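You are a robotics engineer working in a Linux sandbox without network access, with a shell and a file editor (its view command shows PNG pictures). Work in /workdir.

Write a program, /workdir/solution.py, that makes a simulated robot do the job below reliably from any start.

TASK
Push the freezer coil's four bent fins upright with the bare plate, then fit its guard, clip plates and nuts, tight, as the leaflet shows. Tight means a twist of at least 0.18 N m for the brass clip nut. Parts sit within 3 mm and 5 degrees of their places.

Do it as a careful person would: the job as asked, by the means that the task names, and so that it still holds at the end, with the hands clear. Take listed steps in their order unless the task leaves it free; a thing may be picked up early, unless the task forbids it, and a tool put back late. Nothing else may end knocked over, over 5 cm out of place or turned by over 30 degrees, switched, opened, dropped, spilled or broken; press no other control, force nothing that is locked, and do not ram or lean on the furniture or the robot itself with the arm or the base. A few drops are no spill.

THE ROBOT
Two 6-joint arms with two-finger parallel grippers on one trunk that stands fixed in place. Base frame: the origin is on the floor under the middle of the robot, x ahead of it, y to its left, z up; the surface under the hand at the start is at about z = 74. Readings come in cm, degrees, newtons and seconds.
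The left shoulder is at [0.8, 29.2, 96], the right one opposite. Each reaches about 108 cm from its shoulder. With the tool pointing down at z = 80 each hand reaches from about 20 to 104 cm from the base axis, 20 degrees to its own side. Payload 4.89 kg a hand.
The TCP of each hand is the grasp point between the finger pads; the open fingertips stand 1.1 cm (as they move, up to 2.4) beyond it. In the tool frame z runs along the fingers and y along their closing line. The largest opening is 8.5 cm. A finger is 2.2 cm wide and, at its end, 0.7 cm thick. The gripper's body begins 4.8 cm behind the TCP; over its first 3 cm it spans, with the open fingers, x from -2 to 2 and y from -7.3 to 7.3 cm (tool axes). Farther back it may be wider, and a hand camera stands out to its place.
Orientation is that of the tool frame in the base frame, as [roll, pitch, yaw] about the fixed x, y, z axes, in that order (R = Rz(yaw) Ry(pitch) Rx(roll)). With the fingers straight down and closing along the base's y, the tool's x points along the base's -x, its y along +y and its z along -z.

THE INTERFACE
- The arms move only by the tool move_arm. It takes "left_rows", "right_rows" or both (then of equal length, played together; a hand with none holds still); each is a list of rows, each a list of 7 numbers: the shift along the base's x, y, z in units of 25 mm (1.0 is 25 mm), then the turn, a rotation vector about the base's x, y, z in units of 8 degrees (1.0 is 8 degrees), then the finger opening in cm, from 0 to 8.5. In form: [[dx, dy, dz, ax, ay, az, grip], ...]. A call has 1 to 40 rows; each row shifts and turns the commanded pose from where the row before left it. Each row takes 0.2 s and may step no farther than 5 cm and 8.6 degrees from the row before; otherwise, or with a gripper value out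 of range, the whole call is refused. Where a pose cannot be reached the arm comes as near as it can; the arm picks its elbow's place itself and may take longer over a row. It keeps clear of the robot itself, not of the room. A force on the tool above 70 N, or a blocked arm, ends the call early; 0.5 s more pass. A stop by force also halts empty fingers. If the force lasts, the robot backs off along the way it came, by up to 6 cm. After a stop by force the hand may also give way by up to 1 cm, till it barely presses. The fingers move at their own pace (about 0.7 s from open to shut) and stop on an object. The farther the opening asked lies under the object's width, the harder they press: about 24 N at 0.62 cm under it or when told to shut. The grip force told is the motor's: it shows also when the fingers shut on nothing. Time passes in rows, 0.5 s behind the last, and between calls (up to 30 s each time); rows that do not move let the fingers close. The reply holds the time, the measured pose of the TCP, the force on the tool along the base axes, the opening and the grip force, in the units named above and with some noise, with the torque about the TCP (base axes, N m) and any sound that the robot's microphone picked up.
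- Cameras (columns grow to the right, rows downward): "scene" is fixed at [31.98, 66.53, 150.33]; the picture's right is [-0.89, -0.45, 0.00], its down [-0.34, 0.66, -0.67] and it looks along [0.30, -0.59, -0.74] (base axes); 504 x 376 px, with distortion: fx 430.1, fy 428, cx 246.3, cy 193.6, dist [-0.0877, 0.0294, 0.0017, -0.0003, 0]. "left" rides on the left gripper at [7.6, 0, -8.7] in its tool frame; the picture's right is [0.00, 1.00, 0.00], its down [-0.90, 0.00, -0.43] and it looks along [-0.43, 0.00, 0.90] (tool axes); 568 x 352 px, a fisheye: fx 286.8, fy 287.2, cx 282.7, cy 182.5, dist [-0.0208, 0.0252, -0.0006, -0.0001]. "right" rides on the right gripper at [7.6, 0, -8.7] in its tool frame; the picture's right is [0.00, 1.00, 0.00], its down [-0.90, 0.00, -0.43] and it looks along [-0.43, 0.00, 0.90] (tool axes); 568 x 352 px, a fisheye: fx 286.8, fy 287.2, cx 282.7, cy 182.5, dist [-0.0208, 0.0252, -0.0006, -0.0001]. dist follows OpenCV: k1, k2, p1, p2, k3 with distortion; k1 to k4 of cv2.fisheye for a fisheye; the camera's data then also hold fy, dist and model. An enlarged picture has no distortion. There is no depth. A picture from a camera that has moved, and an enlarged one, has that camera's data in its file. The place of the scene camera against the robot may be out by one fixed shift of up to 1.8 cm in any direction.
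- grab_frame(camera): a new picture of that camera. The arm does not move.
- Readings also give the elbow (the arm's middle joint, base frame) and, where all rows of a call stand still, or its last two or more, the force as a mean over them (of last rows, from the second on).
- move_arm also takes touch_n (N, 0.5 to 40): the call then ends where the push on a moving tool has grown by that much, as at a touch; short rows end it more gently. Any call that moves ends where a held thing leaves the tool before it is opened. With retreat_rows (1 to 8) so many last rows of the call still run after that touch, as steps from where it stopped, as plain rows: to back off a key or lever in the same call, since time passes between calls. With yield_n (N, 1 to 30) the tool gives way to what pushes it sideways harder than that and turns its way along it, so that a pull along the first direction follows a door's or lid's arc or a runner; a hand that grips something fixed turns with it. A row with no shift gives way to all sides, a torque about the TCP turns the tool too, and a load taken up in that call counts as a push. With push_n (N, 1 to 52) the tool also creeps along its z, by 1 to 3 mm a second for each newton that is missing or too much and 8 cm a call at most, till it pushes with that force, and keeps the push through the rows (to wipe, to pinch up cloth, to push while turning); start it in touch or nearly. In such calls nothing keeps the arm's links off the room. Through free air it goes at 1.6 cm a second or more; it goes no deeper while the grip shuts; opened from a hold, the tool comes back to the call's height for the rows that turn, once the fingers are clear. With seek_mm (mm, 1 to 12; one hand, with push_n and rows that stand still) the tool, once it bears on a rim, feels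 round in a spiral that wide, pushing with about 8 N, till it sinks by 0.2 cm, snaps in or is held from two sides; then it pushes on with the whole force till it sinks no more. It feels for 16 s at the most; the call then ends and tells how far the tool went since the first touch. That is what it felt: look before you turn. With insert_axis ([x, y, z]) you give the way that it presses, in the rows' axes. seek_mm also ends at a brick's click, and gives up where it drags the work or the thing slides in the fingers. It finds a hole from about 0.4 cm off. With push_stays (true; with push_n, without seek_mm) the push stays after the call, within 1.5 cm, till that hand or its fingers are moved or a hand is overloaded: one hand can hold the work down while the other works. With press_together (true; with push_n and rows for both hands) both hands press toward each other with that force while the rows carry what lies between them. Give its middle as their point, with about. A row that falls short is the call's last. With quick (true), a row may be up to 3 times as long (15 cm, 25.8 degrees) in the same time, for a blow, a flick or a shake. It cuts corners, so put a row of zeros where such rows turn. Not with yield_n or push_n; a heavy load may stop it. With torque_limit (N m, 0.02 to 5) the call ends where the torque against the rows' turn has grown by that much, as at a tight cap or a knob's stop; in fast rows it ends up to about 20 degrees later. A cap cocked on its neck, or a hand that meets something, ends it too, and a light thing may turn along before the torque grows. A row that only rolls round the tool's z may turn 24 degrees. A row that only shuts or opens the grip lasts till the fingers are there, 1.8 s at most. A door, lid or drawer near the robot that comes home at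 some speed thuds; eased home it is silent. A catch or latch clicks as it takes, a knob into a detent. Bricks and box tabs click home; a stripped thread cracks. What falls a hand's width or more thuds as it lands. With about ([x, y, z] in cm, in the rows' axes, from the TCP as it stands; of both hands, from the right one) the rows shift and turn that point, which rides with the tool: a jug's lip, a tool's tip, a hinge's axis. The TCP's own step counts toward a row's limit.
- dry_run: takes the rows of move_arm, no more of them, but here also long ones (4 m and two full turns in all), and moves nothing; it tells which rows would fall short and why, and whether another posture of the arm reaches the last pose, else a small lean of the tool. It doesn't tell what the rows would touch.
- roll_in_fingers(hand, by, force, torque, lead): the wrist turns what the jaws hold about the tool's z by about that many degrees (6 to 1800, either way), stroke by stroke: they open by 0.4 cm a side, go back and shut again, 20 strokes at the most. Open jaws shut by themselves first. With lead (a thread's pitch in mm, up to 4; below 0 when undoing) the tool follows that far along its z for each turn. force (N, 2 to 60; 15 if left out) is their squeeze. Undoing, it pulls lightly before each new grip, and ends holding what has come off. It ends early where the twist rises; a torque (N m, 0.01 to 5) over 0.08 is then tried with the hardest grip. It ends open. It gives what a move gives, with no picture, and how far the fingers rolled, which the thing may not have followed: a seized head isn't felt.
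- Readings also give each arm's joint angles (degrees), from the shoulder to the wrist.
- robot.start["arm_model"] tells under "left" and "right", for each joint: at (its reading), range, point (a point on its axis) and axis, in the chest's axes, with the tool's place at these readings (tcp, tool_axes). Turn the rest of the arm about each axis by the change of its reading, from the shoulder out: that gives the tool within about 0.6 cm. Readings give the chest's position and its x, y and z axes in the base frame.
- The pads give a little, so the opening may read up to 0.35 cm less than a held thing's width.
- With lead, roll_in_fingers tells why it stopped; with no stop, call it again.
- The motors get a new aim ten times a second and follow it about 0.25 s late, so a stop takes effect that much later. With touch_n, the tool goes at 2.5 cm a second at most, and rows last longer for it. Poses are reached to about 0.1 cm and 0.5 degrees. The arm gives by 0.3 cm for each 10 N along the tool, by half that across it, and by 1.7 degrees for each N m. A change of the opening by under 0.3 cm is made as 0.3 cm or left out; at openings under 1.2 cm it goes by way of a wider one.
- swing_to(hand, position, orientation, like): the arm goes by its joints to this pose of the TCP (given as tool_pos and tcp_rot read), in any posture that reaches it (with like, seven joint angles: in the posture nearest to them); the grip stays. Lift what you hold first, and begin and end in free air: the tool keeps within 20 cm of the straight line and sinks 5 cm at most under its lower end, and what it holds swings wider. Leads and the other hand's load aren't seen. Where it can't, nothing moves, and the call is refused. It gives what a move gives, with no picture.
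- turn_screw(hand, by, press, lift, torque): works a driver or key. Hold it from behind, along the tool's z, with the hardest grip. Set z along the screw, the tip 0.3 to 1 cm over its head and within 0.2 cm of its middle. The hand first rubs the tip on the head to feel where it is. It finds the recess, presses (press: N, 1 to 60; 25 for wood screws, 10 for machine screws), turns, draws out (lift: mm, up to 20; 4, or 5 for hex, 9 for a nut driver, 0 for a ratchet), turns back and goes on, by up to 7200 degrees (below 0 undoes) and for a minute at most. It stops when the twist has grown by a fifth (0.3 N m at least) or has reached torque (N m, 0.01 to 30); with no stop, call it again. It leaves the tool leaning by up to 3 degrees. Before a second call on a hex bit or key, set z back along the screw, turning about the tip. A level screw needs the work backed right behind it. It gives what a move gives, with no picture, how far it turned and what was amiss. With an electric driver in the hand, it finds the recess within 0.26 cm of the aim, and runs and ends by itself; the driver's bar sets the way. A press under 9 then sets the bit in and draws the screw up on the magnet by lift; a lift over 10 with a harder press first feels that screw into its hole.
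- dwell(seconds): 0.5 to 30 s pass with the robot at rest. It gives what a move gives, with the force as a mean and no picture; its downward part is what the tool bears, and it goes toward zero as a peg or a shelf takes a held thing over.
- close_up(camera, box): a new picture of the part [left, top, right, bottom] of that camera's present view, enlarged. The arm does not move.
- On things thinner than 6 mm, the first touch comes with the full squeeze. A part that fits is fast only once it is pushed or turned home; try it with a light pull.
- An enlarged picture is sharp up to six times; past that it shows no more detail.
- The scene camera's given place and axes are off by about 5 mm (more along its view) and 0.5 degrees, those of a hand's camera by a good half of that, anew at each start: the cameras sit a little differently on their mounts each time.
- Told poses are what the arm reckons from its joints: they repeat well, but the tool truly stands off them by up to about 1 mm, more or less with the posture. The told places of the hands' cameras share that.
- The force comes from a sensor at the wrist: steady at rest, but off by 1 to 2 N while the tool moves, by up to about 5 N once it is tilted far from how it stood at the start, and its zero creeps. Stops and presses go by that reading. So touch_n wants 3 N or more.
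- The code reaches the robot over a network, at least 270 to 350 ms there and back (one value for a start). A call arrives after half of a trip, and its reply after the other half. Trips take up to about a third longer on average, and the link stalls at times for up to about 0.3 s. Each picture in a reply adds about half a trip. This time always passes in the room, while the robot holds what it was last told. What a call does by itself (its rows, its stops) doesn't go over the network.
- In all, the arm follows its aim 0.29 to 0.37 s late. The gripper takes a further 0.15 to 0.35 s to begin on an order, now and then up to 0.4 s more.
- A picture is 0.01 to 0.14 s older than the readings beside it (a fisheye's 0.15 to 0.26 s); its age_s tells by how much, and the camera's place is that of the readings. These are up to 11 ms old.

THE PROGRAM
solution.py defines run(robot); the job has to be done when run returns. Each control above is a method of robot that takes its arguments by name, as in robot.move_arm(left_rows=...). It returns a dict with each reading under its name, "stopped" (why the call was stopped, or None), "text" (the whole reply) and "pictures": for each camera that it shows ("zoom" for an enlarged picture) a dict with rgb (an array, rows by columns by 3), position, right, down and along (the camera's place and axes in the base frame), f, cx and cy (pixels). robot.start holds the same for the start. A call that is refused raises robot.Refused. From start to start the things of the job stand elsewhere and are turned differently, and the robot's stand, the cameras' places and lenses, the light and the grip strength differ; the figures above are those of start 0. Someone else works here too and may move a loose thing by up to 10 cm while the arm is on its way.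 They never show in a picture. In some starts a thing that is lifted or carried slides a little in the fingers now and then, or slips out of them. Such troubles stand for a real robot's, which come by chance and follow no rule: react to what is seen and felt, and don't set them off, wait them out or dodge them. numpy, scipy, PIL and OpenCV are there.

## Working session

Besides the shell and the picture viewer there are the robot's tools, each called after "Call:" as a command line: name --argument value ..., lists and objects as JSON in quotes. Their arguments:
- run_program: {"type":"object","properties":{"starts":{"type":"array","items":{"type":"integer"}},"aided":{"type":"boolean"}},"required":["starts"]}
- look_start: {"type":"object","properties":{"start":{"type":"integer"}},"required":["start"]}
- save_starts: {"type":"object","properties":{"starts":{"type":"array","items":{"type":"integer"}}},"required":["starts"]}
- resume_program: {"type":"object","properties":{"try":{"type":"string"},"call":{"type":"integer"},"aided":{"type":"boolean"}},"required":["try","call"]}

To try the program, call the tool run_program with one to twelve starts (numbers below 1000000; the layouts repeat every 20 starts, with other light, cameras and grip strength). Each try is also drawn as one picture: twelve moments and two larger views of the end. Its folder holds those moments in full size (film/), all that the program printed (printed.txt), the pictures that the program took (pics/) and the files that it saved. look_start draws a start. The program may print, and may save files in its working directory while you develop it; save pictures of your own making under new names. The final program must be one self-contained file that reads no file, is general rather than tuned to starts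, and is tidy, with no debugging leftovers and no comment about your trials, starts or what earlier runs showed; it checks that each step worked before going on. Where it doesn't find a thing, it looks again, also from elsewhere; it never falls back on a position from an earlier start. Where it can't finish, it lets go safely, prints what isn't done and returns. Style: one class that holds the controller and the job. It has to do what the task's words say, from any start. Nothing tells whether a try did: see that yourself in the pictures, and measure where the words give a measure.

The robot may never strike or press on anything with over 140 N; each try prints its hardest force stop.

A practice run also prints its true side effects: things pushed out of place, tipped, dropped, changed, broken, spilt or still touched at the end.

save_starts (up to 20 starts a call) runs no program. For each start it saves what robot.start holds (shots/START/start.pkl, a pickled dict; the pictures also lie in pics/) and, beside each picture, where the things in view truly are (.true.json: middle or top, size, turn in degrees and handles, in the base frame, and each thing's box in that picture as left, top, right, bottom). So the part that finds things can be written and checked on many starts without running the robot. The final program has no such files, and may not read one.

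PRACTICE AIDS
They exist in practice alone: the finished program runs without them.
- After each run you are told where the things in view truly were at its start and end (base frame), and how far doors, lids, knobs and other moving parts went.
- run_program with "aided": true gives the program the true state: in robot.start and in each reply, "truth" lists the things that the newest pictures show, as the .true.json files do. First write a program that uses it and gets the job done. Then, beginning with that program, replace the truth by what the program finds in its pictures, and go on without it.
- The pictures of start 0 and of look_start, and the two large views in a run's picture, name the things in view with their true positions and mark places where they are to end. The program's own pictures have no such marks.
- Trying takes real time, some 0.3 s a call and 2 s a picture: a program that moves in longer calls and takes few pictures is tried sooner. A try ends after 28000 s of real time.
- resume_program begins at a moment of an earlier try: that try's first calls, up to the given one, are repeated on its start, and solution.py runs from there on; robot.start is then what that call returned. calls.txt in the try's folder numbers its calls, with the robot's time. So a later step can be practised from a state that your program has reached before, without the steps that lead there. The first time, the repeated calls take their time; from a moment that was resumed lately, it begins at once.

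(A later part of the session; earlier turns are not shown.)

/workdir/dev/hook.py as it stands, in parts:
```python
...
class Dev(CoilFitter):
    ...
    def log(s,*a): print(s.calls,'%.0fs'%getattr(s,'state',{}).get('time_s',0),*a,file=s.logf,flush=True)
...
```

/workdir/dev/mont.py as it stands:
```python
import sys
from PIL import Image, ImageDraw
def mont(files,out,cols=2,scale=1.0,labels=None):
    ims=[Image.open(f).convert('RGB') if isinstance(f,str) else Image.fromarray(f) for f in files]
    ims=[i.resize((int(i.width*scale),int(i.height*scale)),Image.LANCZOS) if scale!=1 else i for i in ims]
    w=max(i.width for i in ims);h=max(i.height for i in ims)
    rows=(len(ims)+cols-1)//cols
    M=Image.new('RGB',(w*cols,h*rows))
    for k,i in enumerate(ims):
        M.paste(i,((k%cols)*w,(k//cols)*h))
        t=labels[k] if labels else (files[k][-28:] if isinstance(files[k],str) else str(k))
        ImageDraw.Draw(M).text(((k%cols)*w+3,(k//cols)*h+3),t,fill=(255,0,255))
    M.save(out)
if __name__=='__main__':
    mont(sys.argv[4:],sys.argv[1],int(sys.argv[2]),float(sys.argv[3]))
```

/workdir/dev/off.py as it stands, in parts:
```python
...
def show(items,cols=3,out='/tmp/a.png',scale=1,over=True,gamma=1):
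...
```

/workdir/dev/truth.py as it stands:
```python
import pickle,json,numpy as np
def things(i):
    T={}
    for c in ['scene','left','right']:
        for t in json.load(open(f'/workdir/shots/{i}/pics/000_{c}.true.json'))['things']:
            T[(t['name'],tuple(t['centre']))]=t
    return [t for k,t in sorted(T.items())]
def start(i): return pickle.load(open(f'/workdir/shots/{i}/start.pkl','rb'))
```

Call:
run_program --starts '[23,25,26,27,28,34,35,37,38,39]'

```text
start 23: the program ran to its end; ended at 343 s after 166 calls; force stops 0; side effects: none; picture: runs/014_start23/film.png
truly, at the start (base frame, cm): wire guard middle [70.3, 33.4, 76.2], turned 82.0 degrees; padded clip plate middle [76.3, -21.5, 78.0], turned 4.0 degrees; padded clip plate middle [76.8, -30.5, 78.0], turned 4.0 degrees; brass clip nut middle [68.4, -26.9, 75.7], turned -3.0 degrees; brass clip nut middle [61.6, -34.8, 75.7], turned 48.0 degrees; standing bare plate middle [62.3, -31.1, 82.1], turned 94.0 degrees; first bent freezer fin middle [67.2, 4.2, 80.7], turned to 22.0 degrees (shut 0.0, open 33.0); third bent freezer fin middle [68.8, -2.1, 80.7], turned to 22.0 degrees (shut 0.0, open 33.0); second bent freezer fin middle [76.1, 1.3, 80.7], turned to 22.0 degrees (shut 0.0, open 33.0); freezer coil middle [71.9, -0.2, 78.9], turned -86.0 degrees; fourth bent freezer fin middle [75.8, -5.3, 80.7], turned to 22.0 degrees (shut 0.0, open 33.0); green kit board middle [69.4, -0.4, 76.2], turned -86.0 degrees; folded work shirt middle [75.9, -57.5, 76.9], turned -85.0 degrees; folded work shirt middle [77.6, -56.9, 74.9], turned -88.0 degrees
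truly, at the end (base frame, cm): wire guard middle [71.9, -0.3, 83.2], turned 94.0 degrees; padded clip plate middle [76.3, -21.5, 78.0], turned 4.0 degrees; padded clip plate middle [76.8, -30.5, 78.0], turned 4.0 degrees; brass clip nut middle [68.4, -26.9, 75.7], turned -3.0 degrees; brass clip nut middle [61.6, -34.8, 75.7], turned 48.0 degrees; second bent freezer fin middle [76.1, 1.0, 80.7], turned to 0.0 degrees (shut 0.0, open 33.0); fourth bent freezer fin middle [75.8, -5.0, 80.7], turned to -0.2 degrees (shut 0.0, open 33.0); third bent freezer fin middle [68.8, -2.5, 80.7], turned to -0.2 degrees (shut 0.0, open 33.0); first bent freezer fin middle [67.2, 4.5, 80.7], turned to -0.1 degrees (shut 0.0, open 33.0); freezer coil middle [71.9, -0.2, 78.9], turned -86.0 degrees; green kit board middle [69.4, -0.4, 76.2], turned -86.0 degrees; freezer coil leaflet middle [99.1, 1.4, 87.3], turned -76.0 degrees; standing bare plate middle [62.3, -31.1, 82.1], turned 94.0 degrees
truly, parts that move: first bent freezer fin turns from 0 (shut) to 33 (open) degrees: 22 at the start, -0.1 to 22 on the way, -0.1 at the end; third bent freezer fin turns from 0 (shut) to 33 (open) degrees: 22 at the start, -0.2 to 22 on the way, -0.2 at the end; second bent freezer fin turns from 0 (shut) to 33 (open) degrees: 22 at the start, 0 to 22 on the way, 0 at the end; fourth bent freezer fin turns from 0 (shut) to 33 (open) degrees: 22 at the start, -0.2 to 22 on the way, -0.2 at the end
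UNFINISHED the left hand did not arrive (None)

start 25: the program ran to its end; ended at 463 s after 227 calls; force stops 0; side effects: none; picture: runs/014_start25/film.png
truly, at the start (base frame, cm): wire guard middle [57.8, 27.4, 76.2], turned -7.0 degrees; padded clip plate middle [57.3, -21.0, 78.0], turned -7.0 degrees; padded clip plate middle [56.2, -29.9, 78.0], turned -7.0 degrees; brass clip nut middle [39.7, 6.0, 75.2], turned 72.0 degrees; brass clip nut middle [39.2, -22.6, 75.7], turned -117.0 degrees; first bent freezer fin middle [53.2, 5.9, 80.7], turned to 22.0 degrees (shut 0.0, open 33.0); second bent freezer fin middle [61.4, 1.5, 80.7], turned to 22.0 degrees (shut 0.0, open 33.0); standing bare plate middle [41.8, -27.8, 82.1], turned 83.0 degrees; third bent freezer fin middle [53.6, -0.5, 80.7], turned to 22.0 degrees (shut 0.0, open 33.0); freezer coil middle [57.0, 0.7, 78.9], turned -97.0 degrees; fourth bent freezer fin middle [59.8, -5.0, 80.7], turned to 22.0 degrees (shut 0.0, open 33.0); green kit board middle [54.5, 1.0, 76.2], turned -97.0 degrees; freezer coil leaflet middle [84.5, -0.2, 87.3], turned -95.0 degrees
truly, at the end (base frame, cm): wire guard middle [57.0, 0.8, 83.2], turned -97.0 degrees; padded clip plate middle [55.4, 13.4, 82.2], turned -7.0 degrees; padded clip plate middle [52.4, -11.2, 82.2], turned -7.0 degrees; brass clip nut middle [39.6, 6.0, 75.2], turned 73.0 degrees; brass clip nut middle [39.2, -22.6, 75.7], turned -117.0 degrees; third bent freezer fin middle [53.5, -0.9, 80.7], turned to -0.1 degrees (shut 0.0, open 33.0); first bent freezer fin middle [53.2, 6.3, 80.7], turned to -0.5 degrees (shut 0.0, open 33.0); freezer coil middle [57.0, 0.7, 78.9], turned -97.0 degrees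; green kit board middle [54.5, 1.0, 76.2], turned -97.0 degrees; fourth bent freezer fin middle [59.9, -4.7, 80.7], turned to 0.0 degrees (shut 0.0, open 33.0); second bent freezer fin middle [61.3, 1.2, 80.7], turned to -0.5 degrees (shut 0.0, open 33.0); standing bare plate middle [41.8, -27.8, 82.1], turned 83.0 degrees
truly, parts that move: first bent freezer fin turns from 0 (shut) to 33 (open) degrees: 22 at the start, -0.5 to 22 on the way, -0.5 at the end; second bent freezer fin turns from 0 (shut) to 33 (open) degrees: 22 at the start, -0.5 to 22 on the way, -0.5 at the end; third bent freezer fin turns from 0 (shut) to 33 (open) degrees: 22 at the start, -0.1 to 22 on the way, -0.1 at the end; fourth bent freezer fin turns from 0 (shut) to 33 (open) degrees: 22 at the start, 0 to 22 on the way, 0 at the end

start 26: the program ran to its end; ended at 479 s after 238 calls; force stops 0; side effects: none; picture: runs/014_start26/film.png
truly, at the start (base frame, cm): wire guard middle [51.2, 27.9, 76.2], turned 12.0 degrees; padded clip plate middle [66.4, -18.1, 78.0], turned 12.0 degrees; padded clip plate middle [68.2, -26.9, 78.0], turned 12.0 degrees; brass clip nut middle [70.4, -22.4, 75.7], turned 13.0 degrees; brass clip nut middle [78.6, -27.2, 75.0], turned -130.0 degrees; second bent freezer fin middle [63.0, 4.5, 80.7], turned to 22.0 degrees (shut 0.0, open 33.0); first bent freezer fin middle [53.8, 6.0, 80.7], turned to 22.0 degrees (shut 0.0, open 33.0); third bent freezer fin middle [56.2, 0.0, 80.7], turned to 22.0 degrees (shut 0.0, open 33.0); fourth bent freezer fin middle [63.6, -2.1, 80.7], turned to 22.0 degrees (shut 0.0, open 33.0); freezer coil middle [59.1, 2.4, 78.9], turned -78.0 degrees; standing bare plate middle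 [54.0, -29.5, 82.1], turned 102.0 degrees; green kit board middle [56.6, 1.8, 76.2], turned -78.0 degrees; freezer coil leaflet middle [84.8, 3.4, 87.3], turned -84.0 degrees; folded work shirt middle [71.1, -53.8, 76.9], turned -77.0 degrees; folded work shirt middle [72.7, -52.9, 74.9], turned -80.0 degrees
truly, at the end (base frame, cm): wire guard middle [54.1, 27.1, 76.2], turned 10.0 degrees; padded clip plate middle [53.7, 13.9, 82.2], turned 12.0 degrees; padded clip plate middle [58.5, -10.5, 82.2], turned 12.0 degrees; brass clip nut middle [70.4, -22.4, 75.7], turned 13.0 degrees; brass clip nut middle [78.6, -27.2, 75.0], turned -130.0 degrees; folded work shirt middle [71.1, -53.8, 76.9], turned -77.0 degrees; standing bare plate middle [54.0, -29.5, 82.1], turned 102.0 degrees; folded work shirt middle [72.7, -52.9, 74.9], turned -80.0 degrees; blue work shirt middle [110.0, -29.1, 77.5], its own corners (two of the hem, then the upper outer ends) [[110.1, -14.9, 74.2], [113.5, -36.9, 74.1], [116.4, -28.6, 74.2], [107.4, -20.7, 77.9]], the middle of its top edge [114.0, -24.7, 76.6], 15% lying open; fourth bent freezer fin middle [63.6, -1.8, 80.7], turned to -0.3 degrees (shut 0.0, open 33.0); freezer coil leaflet middle [84.8, 3.4, 87.3], turned -84.0 degrees; short return bend middle [60.9, 57.6, 76.7], turned -78.0 degrees; short return bend middle [59.4, 65.0, 76.7], turned -78.0 degrees; third bent freezer fin middle [56.3, -0.3, 80.7], turned to -0.5 degrees (shut 0.0, open 33.0); second bent freezer fin middle [63.0, 4.2, 80.7], turned to 0.0 degrees (shut 0.0, open 33.0); green kit board middle [56.6, 1.9, 76.2], turned -78.0 degrees
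truly, parts that move: second bent freezer fin turns from 0 (shut) to 33 (open) degrees: 22 at the start, 0 to 22 on the way, 0 at the end; first bent freezer fin turns from 0 (shut) to 33 (open) degrees: 22 at the start, 0 to 22 on the way, 0 at the end; third bent freezer fin turns from 0 (shut) to 33 (open) degrees: 22 at the start, -0.5 to 22 on the way, -0.5 at the end; fourth bent freezer fin turns from 0 (shut) to 33 (open) degrees: 22 at the start, -0.3 to 22 on the way, -0.3 at the end

start 27: the program ran to its end; ended at 165 s after 80 calls; force stops 0; side effects: fin tool is still touched; picture: runs/014_start27/film.png
truly, at the start (base frame, cm): wire guard middle [43.3, 54.4, 76.2], turned 7.0 degrees; padded clip plate middle [51.3, -0.1, 78.0], turned 9.0 degrees; padded clip plate middle [52.6, -9.0, 78.0], turned 9.0 degrees; brass clip nut middle [33.9, -7.1, 75.7], turned 84.0 degrees; brass clip nut middle [28.0, 4.3, 75.3], turned 102.0 degrees; standing bare plate middle [38.3, -10.9, 82.1], turned 99.0 degrees; folded work shirt middle [54.1, -36.0, 76.9], turned -80.0 degrees; folded work shirt middle [55.7, -35.3, 74.9], turned -83.0 degrees; fourth bent freezer fin middle [49.4, 16.0, 80.7], turned to 22.0 degrees (shut 0.0, open 33.0); short return bend middle [55.2, 76.5, 76.7], turned -81.0 degrees; short return bend middle [49.7, 75.7, 76.7], turned -81.0 degrees; collared gas stub middle [65.9, 79.0, 77.4], turned 99.0 degrees; third bent freezer fin middle [42.1, 18.5, 80.7], turned to 22.0 degrees (shut 0.0, open 33.0); tall crossover bend middle [60.0, 81.1, 77.6], turned -81.0 degrees; second bent freezer fin middle [49.0, 22.6, 80.7], turned to 22.0 degrees (shut 0.0, open 33.0); freezer coil leaflet middle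 [73.2, 20.9, 87.3], turned -78.0 degrees
truly, at the end (base frame, cm): wire guard middle [43.3, 54.4, 76.2], turned 7.0 degrees; padded clip plate middle [51.3, -0.1, 78.0], turned 9.0 degrees; padded clip plate middle [52.6, -9.0, 78.0], turned 9.0 degrees; brass clip nut middle [33.9, -7.1, 75.7], turned 84.0 degrees; brass clip nut middle [28.0, 4.3, 75.3], turned 102.0 degrees; standing bare plate middle [42.2, 32.3, 89.0], turned 99.0 degrees; first bent freezer fin middle [39.9, 24.6, 80.7], turned to 22.0 degrees (shut 0.0, open 33.0); second bent freezer fin middle [49.0, 22.6, 80.7], turned to 22.0 degrees (shut 0.0, open 33.0); third bent freezer fin middle [42.1, 18.5, 80.7], turned to 22.0 degrees (shut 0.0, open 33.0); freezer coil middle [45.0, 20.7, 78.9], turned -81.0 degrees; fourth bent freezer fin middle [49.4, 16.0, 80.7], turned to 22.0 degrees (shut 0.0, open 33.0); green kit board middle [42.6, 20.3, 76.2], turned -81.0 degrees; freezer coil leaflet middle [73.2, 20.9, 87.3], turned -78.0 degrees
truly, parts that move: fourth bent freezer fin turns from 0 (shut) to 33 (open) degrees: 22 at the start, 22 to 22 on the way, 22 at the end; third bent freezer fin turns from 0 (shut) to 33 (open) degrees: 22 at the start, 22 to 22 on the way, 22 at the end; second bent freezer fin turns from 0 (shut) to 33 (open) degrees: 22 at the start, 22 to 22 on the way, 22 at the end; first bent freezer fin turns from 0 (shut) to 33 (open) degrees: 22 at the start, 22 to 22 on the way, 22 at the end
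UNFINISHED the bare plate is not in the fingers

start 28: the program ran to its end; ended at 42 s after 22 calls; force stops 0; side effects: none; picture: runs/014_start28/film.png
truly, at the start (base frame, cm): wire guard middle [80.6, 28.1, 76.2], turned -13.0 degrees; padded clip plate middle [74.9, -20.0, 78.0], turned -13.0 degrees; padded clip plate middle [72.8, -28.7, 78.0], turned -13.0 degrees; brass clip nut middle [70.0, -32.6, 75.7], turned -153.0 degrees; brass clip nut middle [58.5, -8.8, 75.7], turned 50.0 degrees; standing bare plate middle [58.8, -25.1, 82.1], turned 77.0 degrees; first bent freezer fin middle [73.7, 7.2, 80.7], turned to 22.0 degrees (shut 0.0, open 33.0); third bent freezer fin middle [73.4, 0.8, 80.7], turned to 22.0 degrees (shut 0.0, open 33.0); freezer coil middle [76.9, 1.7, 78.9], turned -103.0 degrees; second bent freezer fin middle [81.4, 2.0, 80.7], turned to 22.0 degrees (shut 0.0, open 33.0); green kit board middle [74.5, 2.2, 76.2], turned -103.0 degrees; folded work shirt middle [64.0, -54.3, 76.9], turned -102.0 degrees; fourth bent freezer fin middle [79.2, -4.3, 80.7], turned to 22.0 degrees (shut 0.0, open 33.0); folded work shirt middle [65.8, -54.2, 74.9], turned -105.0 degrees
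truly, at the end (base frame, cm): wire guard middle [80.6, 28.1, 76.2], turned -13.0 degrees; padded clip plate middle [74.9, -20.0, 78.0], turned -13.0 degrees; padded clip plate middle [72.8, -28.7, 78.0], turned -13.0 degrees; brass clip nut middle [70.0, -32.6, 75.7], turned -153.0 degrees; brass clip nut middle [58.5, -8.8, 75.7], turned 50.0 degrees; second bent freezer fin middle [81.4, 2.0, 80.7], turned to 22.0 degrees (shut 0.0, open 33.0); fourth bent freezer fin middle [79.2, -4.3, 80.7], turned to 22.0 degrees (shut 0.0, open 33.0); third bent freezer fin middle [73.4, 0.8, 80.7], turned to 22.0 degrees (shut 0.0, open 33.0); first bent freezer fin middle [73.7, 7.2, 80.7], turned to 22.0 degrees (shut 0.0, open 33.0); freezer coil middle [76.9, 1.7, 78.9], turned -103.0 degrees; green kit board middle [74.5, 2.2, 76.2], turned -103.0 degrees; freezer coil leaflet middle [103.0, -4.2, 87.3], turned -102.0 degrees; standing bare plate middle [58.8, -25.1, 82.1], turned 77.0 degrees; folded work shirt middle [64.0, -54.3, 76.9], turned -102.0 degrees; folded work shirt middle [65.8, -54.2, 74.9], turned -105.0 degrees
truly, parts that move: first bent freezer fin turns from 0 (shut) to 33 (open) degrees: 22 at the start, 22 to 22 on the way, 22 at the end; third bent freezer fin turns from 0 (shut) to 33 (open) degrees: 22 at the start, 22 to 22 on the way, 22 at the end; second bent freezer fin turns from 0 (shut) to 33 (open) degrees: 22 at the start, 22 to 22 on the way, 22 at the end; fourth bent freezer fin turns from 0 (shut) to 33 (open) degrees: 22 at the start, 22 to 22 on the way, 22 at the end
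UNFINISHED the left hand did not arrive (None)

start 34: the program ran to its end; ended at 21 s after 10 calls; force stops 0; side effects: none; picture: runs/014_start34/film.png
truly, at the start (base frame, cm): wire guard middle [81.9, 31.7, 76.2], turned -171.0 degrees; padded clip plate middle [75.1, -25.7, 78.0], turned -11.0 degrees; padded clip plate middle [73.4, -34.6, 78.0], turned -11.0 degrees; brass clip nut middle [59.8, -8.9, 75.7], turned 24.0 degrees; brass clip nut middle [54.6, -21.7, 75.2], turned 95.0 degrees; standing bare plate middle [59.3, -31.5, 82.1], turned 79.0 degrees; first bent freezer fin middle [72.8, 1.4, 80.7], turned to 22.0 degrees (shut 0.0, open 33.0); third bent freezer fin middle [72.8, -5.1, 80.7], turned to 22.0 degrees (shut 0.0, open 33.0); second bent freezer fin middle [80.7, -3.6, 80.7], turned to 22.0 degrees (shut 0.0, open 33.0); freezer coil middle [76.3, -4.0, 78.9], turned -101.0 degrees; folded work shirt middle [65.7, -60.5, 76.9], turned -100.0 degrees; fourth bent freezer fin middle [78.7, -9.9, 80.7], turned to 22.0 degrees (shut 0.0, open 33.0); green kit board middle [73.8, -3.6, 76.2], turned -101.0 degrees; folded work shirt middle [67.5, -60.3, 74.9], turned -102.0 degrees
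truly, at the end (base frame, cm): wire guard middle [81.9, 31.7, 76.2], turned -171.0 degrees; padded clip plate middle [75.1, -25.7, 78.0], turned -11.0 degrees; padded clip plate middle [73.4, -34.6, 78.0], turned -11.0 degrees; brass clip nut middle [59.8, -8.9, 75.7], turned 24.0 degrees; brass clip nut middle [54.6, -21.7, 75.2], turned 95.0 degrees; fourth bent freezer fin middle [78.7, -9.9, 80.7], turned to 22.0 degrees (shut 0.0, open 33.0); third bent freezer fin middle [72.8, -5.1, 80.7], turned to 22.0 degrees (shut 0.0, open 33.0); second bent freezer fin middle [80.7, -3.6, 80.7], turned to 22.0 degrees (shut 0.0, open 33.0); first bent freezer fin middle [72.8, 1.4, 80.7], turned to 22.0 degrees (shut 0.0, open 33.0); freezer coil middle [76.3, -4.0, 78.9], turned -101.0 degrees; green kit board middle [73.8, -3.6, 76.2], turned -101.0 degrees; standing bare plate middle [59.3, -31.5, 82.1], turned 79.0 degrees; freezer coil leaflet middle [102.9, -9.6, 87.3], turned -97.0 degrees; folded work shirt middle [65.7, -60.5, 76.9], turned -100.0 degrees
truly, parts that move: first bent freezer fin turns from 0 (shut) to 33 (open) degrees: 22 at the start, 22 to 22 on the way, 22 at the end; third bent freezer fin turns from 0 (shut) to 33 (open) degrees: 22 at the start, 22 to 22 on the way, 22 at the end; second bent freezer fin turns from 0 (shut) to 33 (open) degrees: 22 at the start, 22 to 22 on the way, 22 at the end; fourth bent freezer fin turns from 0 (shut) to 33 (open) degrees: 22 at the start, 22 to 22 on the way, 22 at the end
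UNFINISHED the left hand did not arrive (None)

start 35: the program ran to its end; ended at 491 s after 230 calls; force stops 0; side effects: none; picture: runs/014_start35/film.png
truly, at the start (base frame, cm): wire guard middle [52.1, 28.6, 76.2], turned 68.0 degrees; padded clip plate middle [72.2, -22.7, 78.0], turned 14.0 degrees; padded clip plate middle [74.4, -31.4, 78.0], turned 14.0 degrees; brass clip nut middle [72.6, -27.2, 75.7], turned -159.0 degrees; brass clip nut middle [46.7, -9.3, 75.3], turned -80.0 degrees; standing bare plate middle [60.2, -34.6, 82.1], turned 104.0 degrees; first bent freezer fin middle [58.7, 1.0, 80.7], turned to 22.0 degrees (shut 0.0, open 33.0); second bent freezer fin middle [68.0, -0.2, 80.7], turned to 22.0 degrees (shut 0.0, open 33.0); third bent freezer fin middle [61.4, -4.9, 80.7], turned to 22.0 degrees (shut 0.0, open 33.0); freezer coil middle [64.2, -2.5, 78.9], turned -76.0 degrees; folded work shirt middle [78.2, -58.2, 76.9], turned -75.0 degrees; fourth bent freezer fin middle [68.9, -6.8, 80.7], turned to 22.0 degrees (shut 0.0, open 33.0); folded work shirt middle [79.7, -57.3, 74.9], turned -78.0 degrees; green kit board middle [61.8, -3.1, 76.2], turned -76.0 degrees; freezer coil leaflet middle [88.4, 2.0, 87.3], turned -79.0 degrees
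truly, at the end (base frame, cm): wire guard middle [64.2, -2.6, 83.2], turned 104.0 degrees; padded clip plate middle [58.2, 8.8, 82.2], turned 13.0 degrees; padded clip plate middle [64.3, -15.3, 82.2], turned 14.0 degrees; brass clip nut middle [72.6, -27.2, 75.7], turned -159.0 degrees; brass clip nut middle [46.7, -9.3, 75.3], turned -80.0 degrees; standing bare plate middle [60.2, -34.6, 82.1], turned 104.0 degrees; fourth bent freezer fin middle [68.8, -6.5, 80.7], turned to -0.1 degrees (shut 0.0, open 33.0); folded work shirt middle [78.2, -58.2, 76.9], turned -75.0 degrees; folded work shirt middle [79.7, -57.3, 74.9], turned -78.0 degrees; third bent freezer fin middle [61.5, -5.2, 80.7], turned to -0.2 degrees (shut 0.0, open 33.0); green kit board middle [61.8, -3.1, 76.2], turned -76.0 degrees; second bent freezer fin middle [68.1, -0.5, 80.7], turned to 0.0 degrees (shut 0.0, open 33.0); freezer coil middle [64.2, -2.5, 78.9], turned -76.0 degrees; freezer coil leaflet middle [88.4, 2.0, 87.3], turned -79.0 degrees; first bent freezer fin middle [58.7, 1.3, 80.7], turned to 0.0 degrees (shut 0.0, open 33.0); short return bend middle [64.0, 52.7, 76.7], turned -76.0 degrees
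truly, parts that move: first bent freezer fin turns from 0 (shut) to 33 (open) degrees: 22 at the start, 0 to 22 on the way, 0 at the end; second bent freezer fin turns from 0 (shut) to 33 (open) degrees: 22 at the start, 0 to 22 on the way, 0 at the end; third bent freezer fin turns from 0 (shut) to 33 (open) degrees: 22 at the start, -0.2 to 22 on the way, -0.2 at the end; fourth bent freezer fin turns from 0 (shut) to 33 (open) degrees: 22 at the start, -0.1 to 22 on the way, -0.1 at the end

start 37: the program ran to its end; ended at 471 s after 229 calls; force stops 0; side effects: none; picture: runs/014_start37/film.png
truly, at the start (base frame, cm): wire guard middle [41.9, 31.8, 76.2], turned 8.0 degrees; padded clip plate middle [54.0, -15.0, 78.0], turned 8.0 degrees; padded clip plate middle [55.2, -24.0, 78.0], turned 8.0 degrees; brass clip nut middle [47.2, -21.2, 75.7], turned 94.0 degrees; brass clip nut middle [65.8, -23.6, 75.3], turned 101.0 degrees; second bent freezer fin middle [52.1, 7.7, 80.7], turned to 22.0 degrees (shut 0.0, open 33.0); first bent freezer fin middle [43.0, 9.9, 80.7], turned to 22.0 degrees (shut 0.0, open 33.0); fourth bent freezer fin middle [52.3, 1.1, 80.7], turned to 22.0 degrees (shut 0.0, open 33.0); third bent freezer fin middle [45.1, 3.7, 80.7], turned to 22.0 degrees (shut 0.0, open 33.0); freezer coil middle [48.1, 5.8, 78.9], turned -82.0 degrees; freezer coil leaflet middle [74.9, 8.5, 87.3], turned -72.0 degrees; green kit board middle [45.6, 5.5, 76.2], turned -82.0 degrees; folded work shirt middle [56.3, -51.0, 76.9], turned -81.0 degrees; standing bare plate middle [40.8, -25.6, 82.1], turned 98.0 degrees; folded work shirt middle [57.9, -50.2, 74.9], turned -83.0 degrees
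truly, at the end (base frame, cm): wire guard middle [48.1, 5.9, 83.2], turned -82.0 degrees; padded clip plate middle [43.2, 17.7, 82.2], turned 8.0 degrees; padded clip plate middle [46.6, -6.8, 82.2], turned 8.0 degrees; brass clip nut middle [47.2, -21.2, 75.7], turned 94.0 degrees; brass clip nut middle [65.8, -23.6, 75.3], turned 101.0 degrees; standing bare plate middle [40.9, -25.7, 82.1], turned 98.0 degrees; folded work shirt middle [56.3, -51.0, 76.9], turned -81.0 degrees; folded work shirt middle [57.9, -50.2, 74.9], turned -83.0 degrees; blue work shirt middle [96.7, -28.9, 77.5], its own corners (two of the hem, then the upper outer ends) [[97.8, -14.7, 74.2], [99.8, -36.9, 74.1], [103.2, -28.9, 74.2], [94.7, -20.4, 77.9]], the middle of its top edge [101.1, -24.9, 76.6], 15% lying open; fourth bent freezer fin middle [52.3, 1.4, 80.7], turned to -0.1 degrees (shut 0.0, open 33.0); short return bend middle [53.6, 60.8, 76.7], turned -82.0 degrees; short return bend middle [52.5, 68.3, 76.7], turned -82.0 degrees; short return bend middle [59.0, 61.6, 76.7], turned -82.0 degrees; freezer coil leaflet middle [74.9, 8.5, 87.3], turned -72.0 degrees; third bent freezer fin middle [45.1, 3.4, 80.7], turned to -0.2 degrees (shut 0.0, open 33.0); short return bend middle [58.0, 69.1, 76.7], turned -82.0 degrees
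truly, parts that move: second bent freezer fin turns from 0 (shut) to 33 (open) degrees: 22 at the start, -0 to 22 on the way, -0 at the end; first bent freezer fin turns from 0 (shut) to 33 (open) degrees: 22 at the start, 0 to 22 on the way, 0 at the end; fourth bent freezer fin turns from 0 (shut) to 33 (open) degrees: 22 at the start, -0.1 to 22 on the way, -0.1 at the end; third bent freezer fin turns from 0 (shut) to 33 (open) degrees: 22 at the start, -0.2 to 22 on the way, -0.2 at the end

start 38: the program ran to its end; ended at 460 s after 229 calls; force stops 0; side effects: none; picture: runs/014_start38/film.png
truly, at the start (base frame, cm): wire guard middle [39.5, 42.0, 76.2], turned -169.0 degrees; padded clip plate middle [54.3, -10.8, 78.0], turned 8.0 degrees; padded clip plate middle [55.6, -19.7, 78.0], turned 8.0 degrees; brass clip nut middle [55.6, -26.3, 75.2], turned 172.0 degrees; brass clip nut middle [46.7, -24.9, 75.7], turned 15.0 degrees; freezer coil leaflet middle [73.9, 13.3, 87.3], turned -75.0 degrees; second bent freezer fin middle [52.2, 11.9, 80.7], turned to 22.0 degrees (shut 0.0, open 33.0); standing bare plate middle [41.2, -21.5, 82.1], turned 98.0 degrees; fourth bent freezer fin middle [52.5, 5.3, 80.7], turned to 22.0 degrees (shut 0.0, open 33.0); first bent freezer fin middle [43.1, 14.0, 80.7], turned to 22.0 degrees (shut 0.0, open 33.0); freezer coil middle [48.2, 10.0, 78.9], turned -82.0 degrees; third bent freezer fin middle [45.2, 7.9, 80.7], turned to 22.0 degrees (shut 0.0, open 33.0); green kit board middle [45.7, 9.7, 76.2], turned -82.0 degrees; folded work shirt middle [56.8, -46.7, 76.9], turned -80.0 degrees; folded work shirt middle [58.5, -46.0, 74.9], turned -83.0 degrees
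truly, at the end (base frame, cm): wire guard middle [48.1, 9.9, 83.2], turned -82.0 degrees; padded clip plate middle [43.2, 21.8, 82.2], turned 8.0 degrees; padded clip plate middle [46.8, -2.7, 82.2], turned 8.0 degrees; brass clip nut middle [55.6, -26.3, 75.1], turned 172.0 degrees; brass clip nut middle [46.7, -24.9, 75.7], turned 15.0 degrees; standing bare plate middle [41.2, -21.5, 82.1], turned 98.0 degrees; folded work shirt middle [56.8, -46.7, 76.9], turned -80.0 degrees; folded work shirt middle [58.5, -46.0, 74.9], turned -83.0 degrees; short return bend middle [53.3, 65.0, 76.7], turned -82.0 degrees; short return bend middle [52.2, 72.6, 76.7], turned -82.0 degrees; short return bend middle [58.7, 65.8, 76.7], turned -82.0 degrees; fourth bent freezer fin middle [52.4, 5.6, 80.7], turned to 0.0 degrees (shut 0.0, open 33.0); short return bend middle [57.6, 73.3, 76.7], turned -82.0 degrees; tall crossover bend middle [63.6, 70.4, 77.6], turned -82.0 degrees; third bent freezer fin middle [45.3, 7.6, 80.7], turned to 0.0 degrees (shut 0.0, open 33.0); green kit board middle [45.7, 9.7, 76.2], turned -82.0 degrees
truly, parts that move: second bent freezer fin turns from 0 (shut) to 33 (open) degrees: 22 at the start, -0.6 to 22 on the way, -0.6 at the end; fourth bent freezer fin turns from 0 (shut) to 33 (open) degrees: 22 at the start, 0 to 22 on the way, 0 at the end; first bent freezer fin turns from 0 (shut) to 33 (open) degrees: 22 at the start, -0.7 to 22 on the way, -0.7 at the end; third bent freezer fin turns from 0 (shut) to 33 (open) degrees: 22 at the start, 0 to 22 on the way, 0 at the end

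start 39: the program ran to its end; ended at 528 s after 249 calls; force stops 0; side effects: none; picture: runs/014_start39/film.png
truly, at the start (base frame, cm): wire guard middle [51.7, 26.5, 76.2], turned 10.0 degrees; padded clip plate middle [65.5, -19.9, 78.0], turned 10.0 degrees; padded clip plate middle [67.0, -28.8, 78.0], turned 10.0 degrees; brass clip nut middle [83.8, -19.8, 74.8], turned -166.0 degrees; brass clip nut middle [44.1, -4.5, 75.7], turned 178.0 degrees; standing bare plate middle [52.7, -31.0, 82.1], turned 100.0 degrees; second bent freezer fin middle [62.7, 2.7, 80.7], turned to 22.0 degrees (shut 0.0, open 33.0); first bent freezer fin middle [53.6, 4.6, 80.7], turned to 22.0 degrees (shut 0.0, open 33.0); freezer coil leaflet middle [83.9, 9.9, 87.3], turned -87.0 degrees; third bent freezer fin middle [55.9, -1.5, 80.7], turned to 22.0 degrees (shut 0.0, open 33.0); freezer coil middle [58.8, 0.7, 78.9], turned -80.0 degrees; fourth bent freezer fin middle [63.2, -3.9, 80.7], turned to 22.0 degrees (shut 0.0, open 33.0); green kit board middle [56.3, 0.3, 76.2], turned -80.0 degrees; short return bend middle [62.2, 55.9, 76.7], turned -80.0 degrees; short return bend middle [67.6, 56.8, 76.7], turned -80.0 degrees
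truly, at the end (base frame, cm): wire guard middle [58.8, 0.8, 83.2], turned -80.0 degrees; padded clip plate middle [53.5, 12.4, 82.2], turned 10.0 degrees; padded clip plate middle [57.8, -12.1, 82.2], turned 10.0 degrees; brass clip nut middle [83.8, -19.8, 74.8], turned -166.0 degrees; brass clip nut middle [44.1, -4.5, 75.7], turned 178.0 degrees; blue work shirt middle [108.7, -32.2, 77.5], its own corners (two of the hem, then the upper outer ends) [[109.3, -18.0, 74.2], [112.0, -40.1, 74.1], [115.2, -31.9, 74.2], [106.4, -23.7, 77.9]], the middle of its top edge [112.9, -28.0, 76.6], 15% lying open; fourth bent freezer fin middle [63.1, -3.6, 80.7], turned to 0.0 degrees (shut 0.0, open 33.0); standing bare plate middle [52.6, -31.1, 82.1], turned 100.0 degrees; freezer coil leaflet middle [83.9, 9.9, 87.3], turned -87.0 degrees; second bent freezer fin middle [62.8, 2.4, 80.7], turned to -0.2 degrees (shut 0.0, open 33.0); folded work shirt middle [69.1, -55.7, 76.9], turned -79.0 degrees; folded work shirt middle [70.7, -54.9, 74.9], turned -81.0 degrees; third bent freezer fin middle [55.9, -1.8, 80.7], turned to -0.0 degrees (shut 0.0, open 33.0); freezer coil middle [58.8, 0.7, 78.9], turned -80.0 degrees; green kit board middle [56.3, 0.3, 76.2], turned -80.0 degrees; short return bend middle [62.2, 55.9, 76.7], turned -80.0 degrees
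truly, parts that move: second bent freezer fin turns from 0 (shut) to 33 (open) degrees: 22 at the start, -0.2 to 22 on the way, -0.2 at the end; first bent freezer fin turns from 0 (shut) to 33 (open) degrees: 22 at the start, -0.1 to 22 on the way, -0.1 at the end; third bent freezer fin turns from 0 (shut) to 33 (open) degrees: 22 at the start, 0 to 22 on the way, -0 at the end; fourth bent freezer fin turns from 0 (shut) to 33 (open) degrees: 22 at the start, 0 to 22 on the way, 0 at the end
```

```bash
cd /workdir; cat > dev/lg.sh <<'E'
#!/bin/bash
# lg.sh run from to
awk -v a=$2 -v b=$3 '$1>=a&&$1<=b' /workdir/runs/$1/log.txt | grep -v ' look ' | sed 's/stopped in row.*/STOP/; s/ T \[[^]]*\]//; s/  */ /g; s/{.touch_n.: [0-9.]*}/t/' | cut -c1-${4:-150}
E
chmod +x dev/lg.sh; for s in 23 28 34; do tail -2 runs/014_start$s/log.txt | sed 's/ F .*op//' | cut -c1-420; done; echo 27; tail -5 runs/014_start27/log.txt | cut -c1-170; echo 26; a=$(grep 'CHECKPOINT fins' runs/014_start26/log.txt | cut -d' ' -f1); dev/lg.sh 014_start26 $a $((a+22)); grep -h blade runs/014_start{25,27,35}/log.txt | sed 's/  */ /g'| cut -c1-140
```

```text
165 341s fit GUARD [36] share 0.90 at [71.95 -0.34 81.94] yaw 3.43 step [ 0.04 -0.04 -0.02] [-0.    0.2  -0.04] 
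166 341s    . move l  [ 76.76   0.12 103.69] [-179.7   -9.8 -176.6] 2.41 0.0  ['left hand out of reach, approached as far as the arm can: row 2 (row 2: joint 3 at its end (1 is at the shoulder); short by 1.4 cm and 0.0 degrees)']
21 38s fit FLANGES [3, 4, 5, 6, 7] share 0.97 at [76.89  1.75 81.89] yaw -13.22 step [-0.03 -0.02 -0.01] [ 0.04  0.06 -0.  ] mount [-0.04  0.36  0.22][0.21 0.02 0.07]
22 38s    . move l  [ 78.55   0.39 101.34] [-179.5  -11.  -161.9] 8.53 0.1  ['left hand out of reach, approached as far as the arm can: row 10 (row 10: joint 3 at its end (1 is at the shoulder); short by 0.4 cm and 5.0 degrees)']
9 18s fit FLANGES [3] share 0.99 at [76.42 -4.02 81.83] yaw -10.79 step [ 0.04  0.18 -0.07] [-0.03  0.01  0.01] mount [-0.03  0.12 -0.27][-0.08  0.2   0.1 ]
10 18s    . move l  [ 73.82 -11.42 103.66] [179.9   0.1 169.3] 8.51 0.0  ['left hand out of reach, approached as far as the arm can: row 4 (row 4: joint 3 at its end (1 is at the shoulder); short by 2.4 cm and 0.0 degrees)']
27
78 162s    . move r  [41.97 33.15 95.83] [ 177.4    0.9 -171.5] F [-0.3, 0.4, 3.6] T [-0.02, 0.0, 0.01] op 0.32 20.2  
79 163s look right 21
79 163s blade 0.03034908603876829 [-0.02  0.01] -1.0 [ 0.   -0.34  0.  ] [ 0.03 -1.04 11.17] [3.6  0.93 0.01]
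80 163s look left 22
80 163s fit BARE_PLATE [22] share 0.29 at [42.12 32.63 84.29] yaw 8.65 step [-0.09 -0.   -0.31] [0.   0.68 0.  ] 
26
139 287s . move r [ 39.97 -45.54 109.98] [179.3 0.1 180. ] F [-0.4, -0.6, -0.4] op 2.0 0.0 
139 290s CHECKPOINT fins
140 290s . move l [ 57.21 33.76 113.62] [ 179.9 -10.3 -167.7] F [-0.2, 0.7, 0.5] op 8.51 0.1 
141 295s . move l [ 57.23 33.74 105.17] [ 179.9 -10.2 -167.7] F [0.1, 0.8, 0.8] op 8.51 0.1 
142 297s search 31 [(0.53, [51.2, 28.0], -78), (0.3, [49.5, 36.4], -78)]
142 297s fit GUARD [31] share 0.98 at [51.18 27.96 74.89] yaw -78.16 step [ 0.01 -0.08 -0.13] [0.1 0.04 0.01] 
143 297s . move l [ 51.18 27.99 105.1 ] [ 179.9 0. -167.7] F [0.2, 0.7, 0.6] op 8.51 0.0 
144 300s . move l [51.19 27.94 83.71] [ 179.9 0. -167.7] F [0.2, 0.6, 1.0] op 8.51 0.0 
145 303s fit GUARD [32] share 0.00 at [51.18 27.96 74.89] yaw -78.16 step [ 0. -0. 0.] [-0. 0. 0.] 
146 303s . move l [51.19 27.94 83.73] [ 179.9 0. -167.7] F [0.1, 0.5, 1.0] op 2.44 0.1 
147 306s . move l [51.15 27.96 80.78] [ 179.9 0. -167.7] F [0.0, 0.6, 0.9] op 2.44 0.1 
148 308s . move l t [51.24 27.92 80.02] [ 180. 0. -167.7] F [-0.1, 0.7, 2.1] op 2.44 0.0 STOP
149 310s . move l [51.24 27.93 80.02] [ 179.9 0. -167.7] F [0.1, 0.8, 0.9] op 0.0 17.0 
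150 312s . move l [51.22 27.93 82.99] [ 179.9 0. -167.7] F [-0.1, 0.4, 0.1] op 0.0 17.3 
151 314s fit GUARD [33] share 0.21 at [51.33 28.12 80.06] yaw -78.01 step [-0.15 0.15 -0.03] [-0.44 2.17 -0.32] 
152 314s . move l [51.22 27.94 89.01] [ 179.9 0. -167.7] F [0.0, 0.4, 0.3] op 0.0 17.7 
153 317s . move l [59.14 2.31 88.98] [-177.9 0.5 -77.6] F [-0.2, 0.9, 0.6] op 0.0 16.9 
154 321s . move l [59.07 2.37 86.82] [-177.9 0.4 -77.6] F [-0.1, 0.3, 1.2] op 0.0 16.8 
155 322s fit GUARD [34] share 0.19 at [59.12 2.25 83.96] yaw 11.81 step [ 0.07 -0.3 0.08] [ 3.87 -0.03 -0.26] 
156 322s . move l [58.99 2.78 85.97] [-178.1 -3.6 -77.1] F [0.0, 0.6, 1.1] op 0.0 16.6 
157 324s fit GUARD [35] share 0.22 at [59.13 2.45 83.69] yaw 12.06 step [ 0.05 -0.02 0.56] [ 1.97 0.97 -0.22] 
158 324s . move l [58.89 2.85 85.37] [-177.1 -5.7 -77.2] F [-0.1, 0.6, 0.9] op 0.0 17.5 
159 326s . move l t [58.88 2.85 84.02] [-177.1 -5.7 -77.2] F [0.2, 0.6, 1.5] op 0.0 17.3 
159 329s guard short -0.3095533959427428
160 329s . move l [58.9 2.86 84.08] [-177.1 -5.6 -77.2] F [0.9, 0.7, 3.4] op 2.35 0.0 
161 332s . move l [58.85 2.9 89.03] [-177.1 -5.7 -77.2] F [0.0, 0.5, 0.3] op 2.4 0.0 
69 146s blade 0.17963605746626854 [-0.13 0.05] 1.0 [ 0. -0.12 0. ] [ 0. -0.5 11.1] [ 0.96 0. -0. ]
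81 170s blade 0.13934912532567978 [-0.13 0.01] 1.0 [ 0. -0.2 0. ] [-0.02 -0.7 11.06] [ 1.72 0.03 -0. ]
93 196s blade 0.34373892843723297 [-0.17 0.17] -1.0 [0. 0.14 0. ] [-0.02 -0.56 11. ] [ 1.48 -0.1 -0. ]
105 221s blade 0.35452286899089813 [-0.16 0.19] -1.0 [0. 0.01 0. ] [-0.03 -0.54 10.97] [ 1.42 -0.05 -0. ]
117 248s blade 0.3513758182525635 [-0.18 0.17] -1.0 [ 0. -0.07 0. ] [-0.06 -0.6 10.93] [ 1.77 -0.09 -0.01]
71 152s blade 0.015519718639552593 [0. 0.02] 1.0 [ 0. -0.32 0.01] [-0. -0.7 11.09] [ 2.46 0. -0. ]
79 163s blade 0.03034908603876829 [-0.02 0.01] -1.0 [ 0. -0.34 0. ] [ 0.03 -1.04 11.17] [3.6 0.93 0.01]
71 154s blade 0.21171607449650764 [-0.18 0.03] 1.0 [ 0. -0.19 0. ] [-0. -0.57 11.1 ] [ 1.14 -0. -0. ]
83 180s blade 0.3403806984424591 [-0.19 0.15] -1.0 [ 0. -0.05 0. ] [-0.06 -0.62 11.15] [ 1.59 -0.14 0. ]
95 206s blade 0.38177645206451416 [-0.22 0.16] -1.0 [0. 0. 0.] [-0.11 -0.61 11.07] [ 1.58 -0.15 0. ]
107 232s blade 0.38887256383895874 [-0.25 0.14] -1.0 [ 0. -0.02 0. ] [-0.08 -0.62 11.03] [ 1.69 -0.18 0. ]
119 259s blade 0.3247634842991829 [-0.21 0.11] -1.0 [ 0. -0.01 0. ] [-0.09 -0.63 11.04] [ 1.74 -0.16 0. ]
```

```bash
cd /workdir; dev/lg.sh 014_start27 57 80 | grep -v FLANG; cat > /tmp/s.py <<'E'
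exec(open('/workdir/dev/off.py').read())
show([('014_start27',n) for n in (19,20,21,22)]+[('014_start25',n) for n in (19,20,21,22)],4,gamma=.9,scale=.75)
E
python3 /tmp/s.py
```

```text
57 115s . move r [ 34.39 -16.89 95.65] [-179.8 25.2 -121.2] F [-1.1, -0.1, 0.7] op 8.53 0.0 
58 117s fit STANDING_PLATE [17, 18] share 0.51 at [ 38.26 -11.25 74.92] yaw 8.29 step [ 0.06 -0.03 0.07] [-0.24 0.38 -0.22] 
59 117s . move r [ 34.36 -16.91 101.94] [-179.8 25.2 -121.2] F [-0.9, 0.4, 0.1] op 8.53 0.1 
60 119s . move r [ 38.32 -10.37 102.11] [-178.6 -0.3 -171.6] F [-0.6, -0.1, 0.1] op 8.53 0.0 
61 123s . move r [ 38.16 -10.49 92.99] [-178.6 -0.3 -171.6] F [-0.2, 0.4, 0.1] op 8.53 0.1 
62 125s . move r [ 38.16 -10.49 93. ] [-178.6 -0.3 -171.6] F [-0.5, 0.3, 0.4] op 1.97 0.0 
63 128s . move r t [ 38.16 -10.59 86. ] [-178.6 -0.3 -171.6] F [-0.4, 0.4, 0.4] op 1.97 0.1 
64 132s . move r [ 38.16 -10.62 85.98] [-178.9 -0.3 -171.5] F [-0.3, -0.3, 0.4] op 0.23 19.4 
65 134s . move r [ 38.19 -10.57 90.44] [-179. -0.3 -171.6] F [-0.3, 1.1, -0.8] op 0.41 21.1 
66 137s . move r [ 38.16 -10.65 95.46] [-178.6 -0.3 -171.6] F [-0.4, 0.1, -0.9] op 0.32 20.5 
67 139s . move l [ 40.01 68.67 113.49] [-179.8 0. -180. ] F [0.3, 0.0, 0.3] op 8.53 0.1 
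68 141s . move l [ 39.97 47.57 113.47] [180. 33.1 98.8] F [0.2, 1.6, 0.9] op 8.53 0.0 
69 146s . move r [42.09 33.29 95.59] [-179.6 -0.1 -171.6] F [-0.5, -1.0, 3.2] op 0.32 21.1 
70 150s . move r [42.09 33.29 95.59] [-179.6 -0.1 -171.6] F [-0.2, -1.1, 3.0] op 0.32 20.6 
71 152s blade 0.015519718639552593 [0. 0.02] 1.0 [ 0. -0.32 0.01] [-0. -0.7 11.09] [ 2.46 0. -0. ]
72 152s fit BARE_PLATE [20] share 0.36 at [42.17 32.52 84.38] yaw 8.55 step [-0.03 0. -0.1 ] [-0. 0.93 -0. ] 
73 152s . move r [44.83 25.57 95.44] [ 176.6 0.6 -171.4] F [-2.2, 4.0, -0.6] op 0.52 22.5 
74 155s . move r [44.97 25.38 94.04] [ 177.2 1.4 -171.6] F [-1.9, 4.8, 2.2] op 0.64 24.2 
75 156s . move r t [44.95 25.45 93.98] [ 176.6 1.6 -171.5] F [-1.3, 6.0, -1.1] op 0.61 24.0 STOP
76 158s . move r [45.06 25.25 97.46] [ 178.6 1.3 -171.4] F [-0.2, 0.1, -0.7] op 0.32 20.6 
77 160s . move r [41.97 33.17 97.5 ] [ 177.4 0.9 -171.5] F [-0.6, -0.1, -0.2] op 0.32 20.2 
78 162s . move r [41.97 33.15 95.83] [ 177.4 0.9 -171.5] F [-0.3, 0.4, 3.6] op 0.32 20.2 
79 163s blade 0.03034908603876829 [-0.02 0.01] -1.0 [ 0. -0.34 0. ] [ 0.03 -1.04 11.17] [3.6 0.93 0.01]
80 163s fit BARE_PLATE [22] share 0.29 at [42.12 32.63 84.29] yaw 8.65 step [-0.09 -0. -0.31] [0. 0.68 0. ] 
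```

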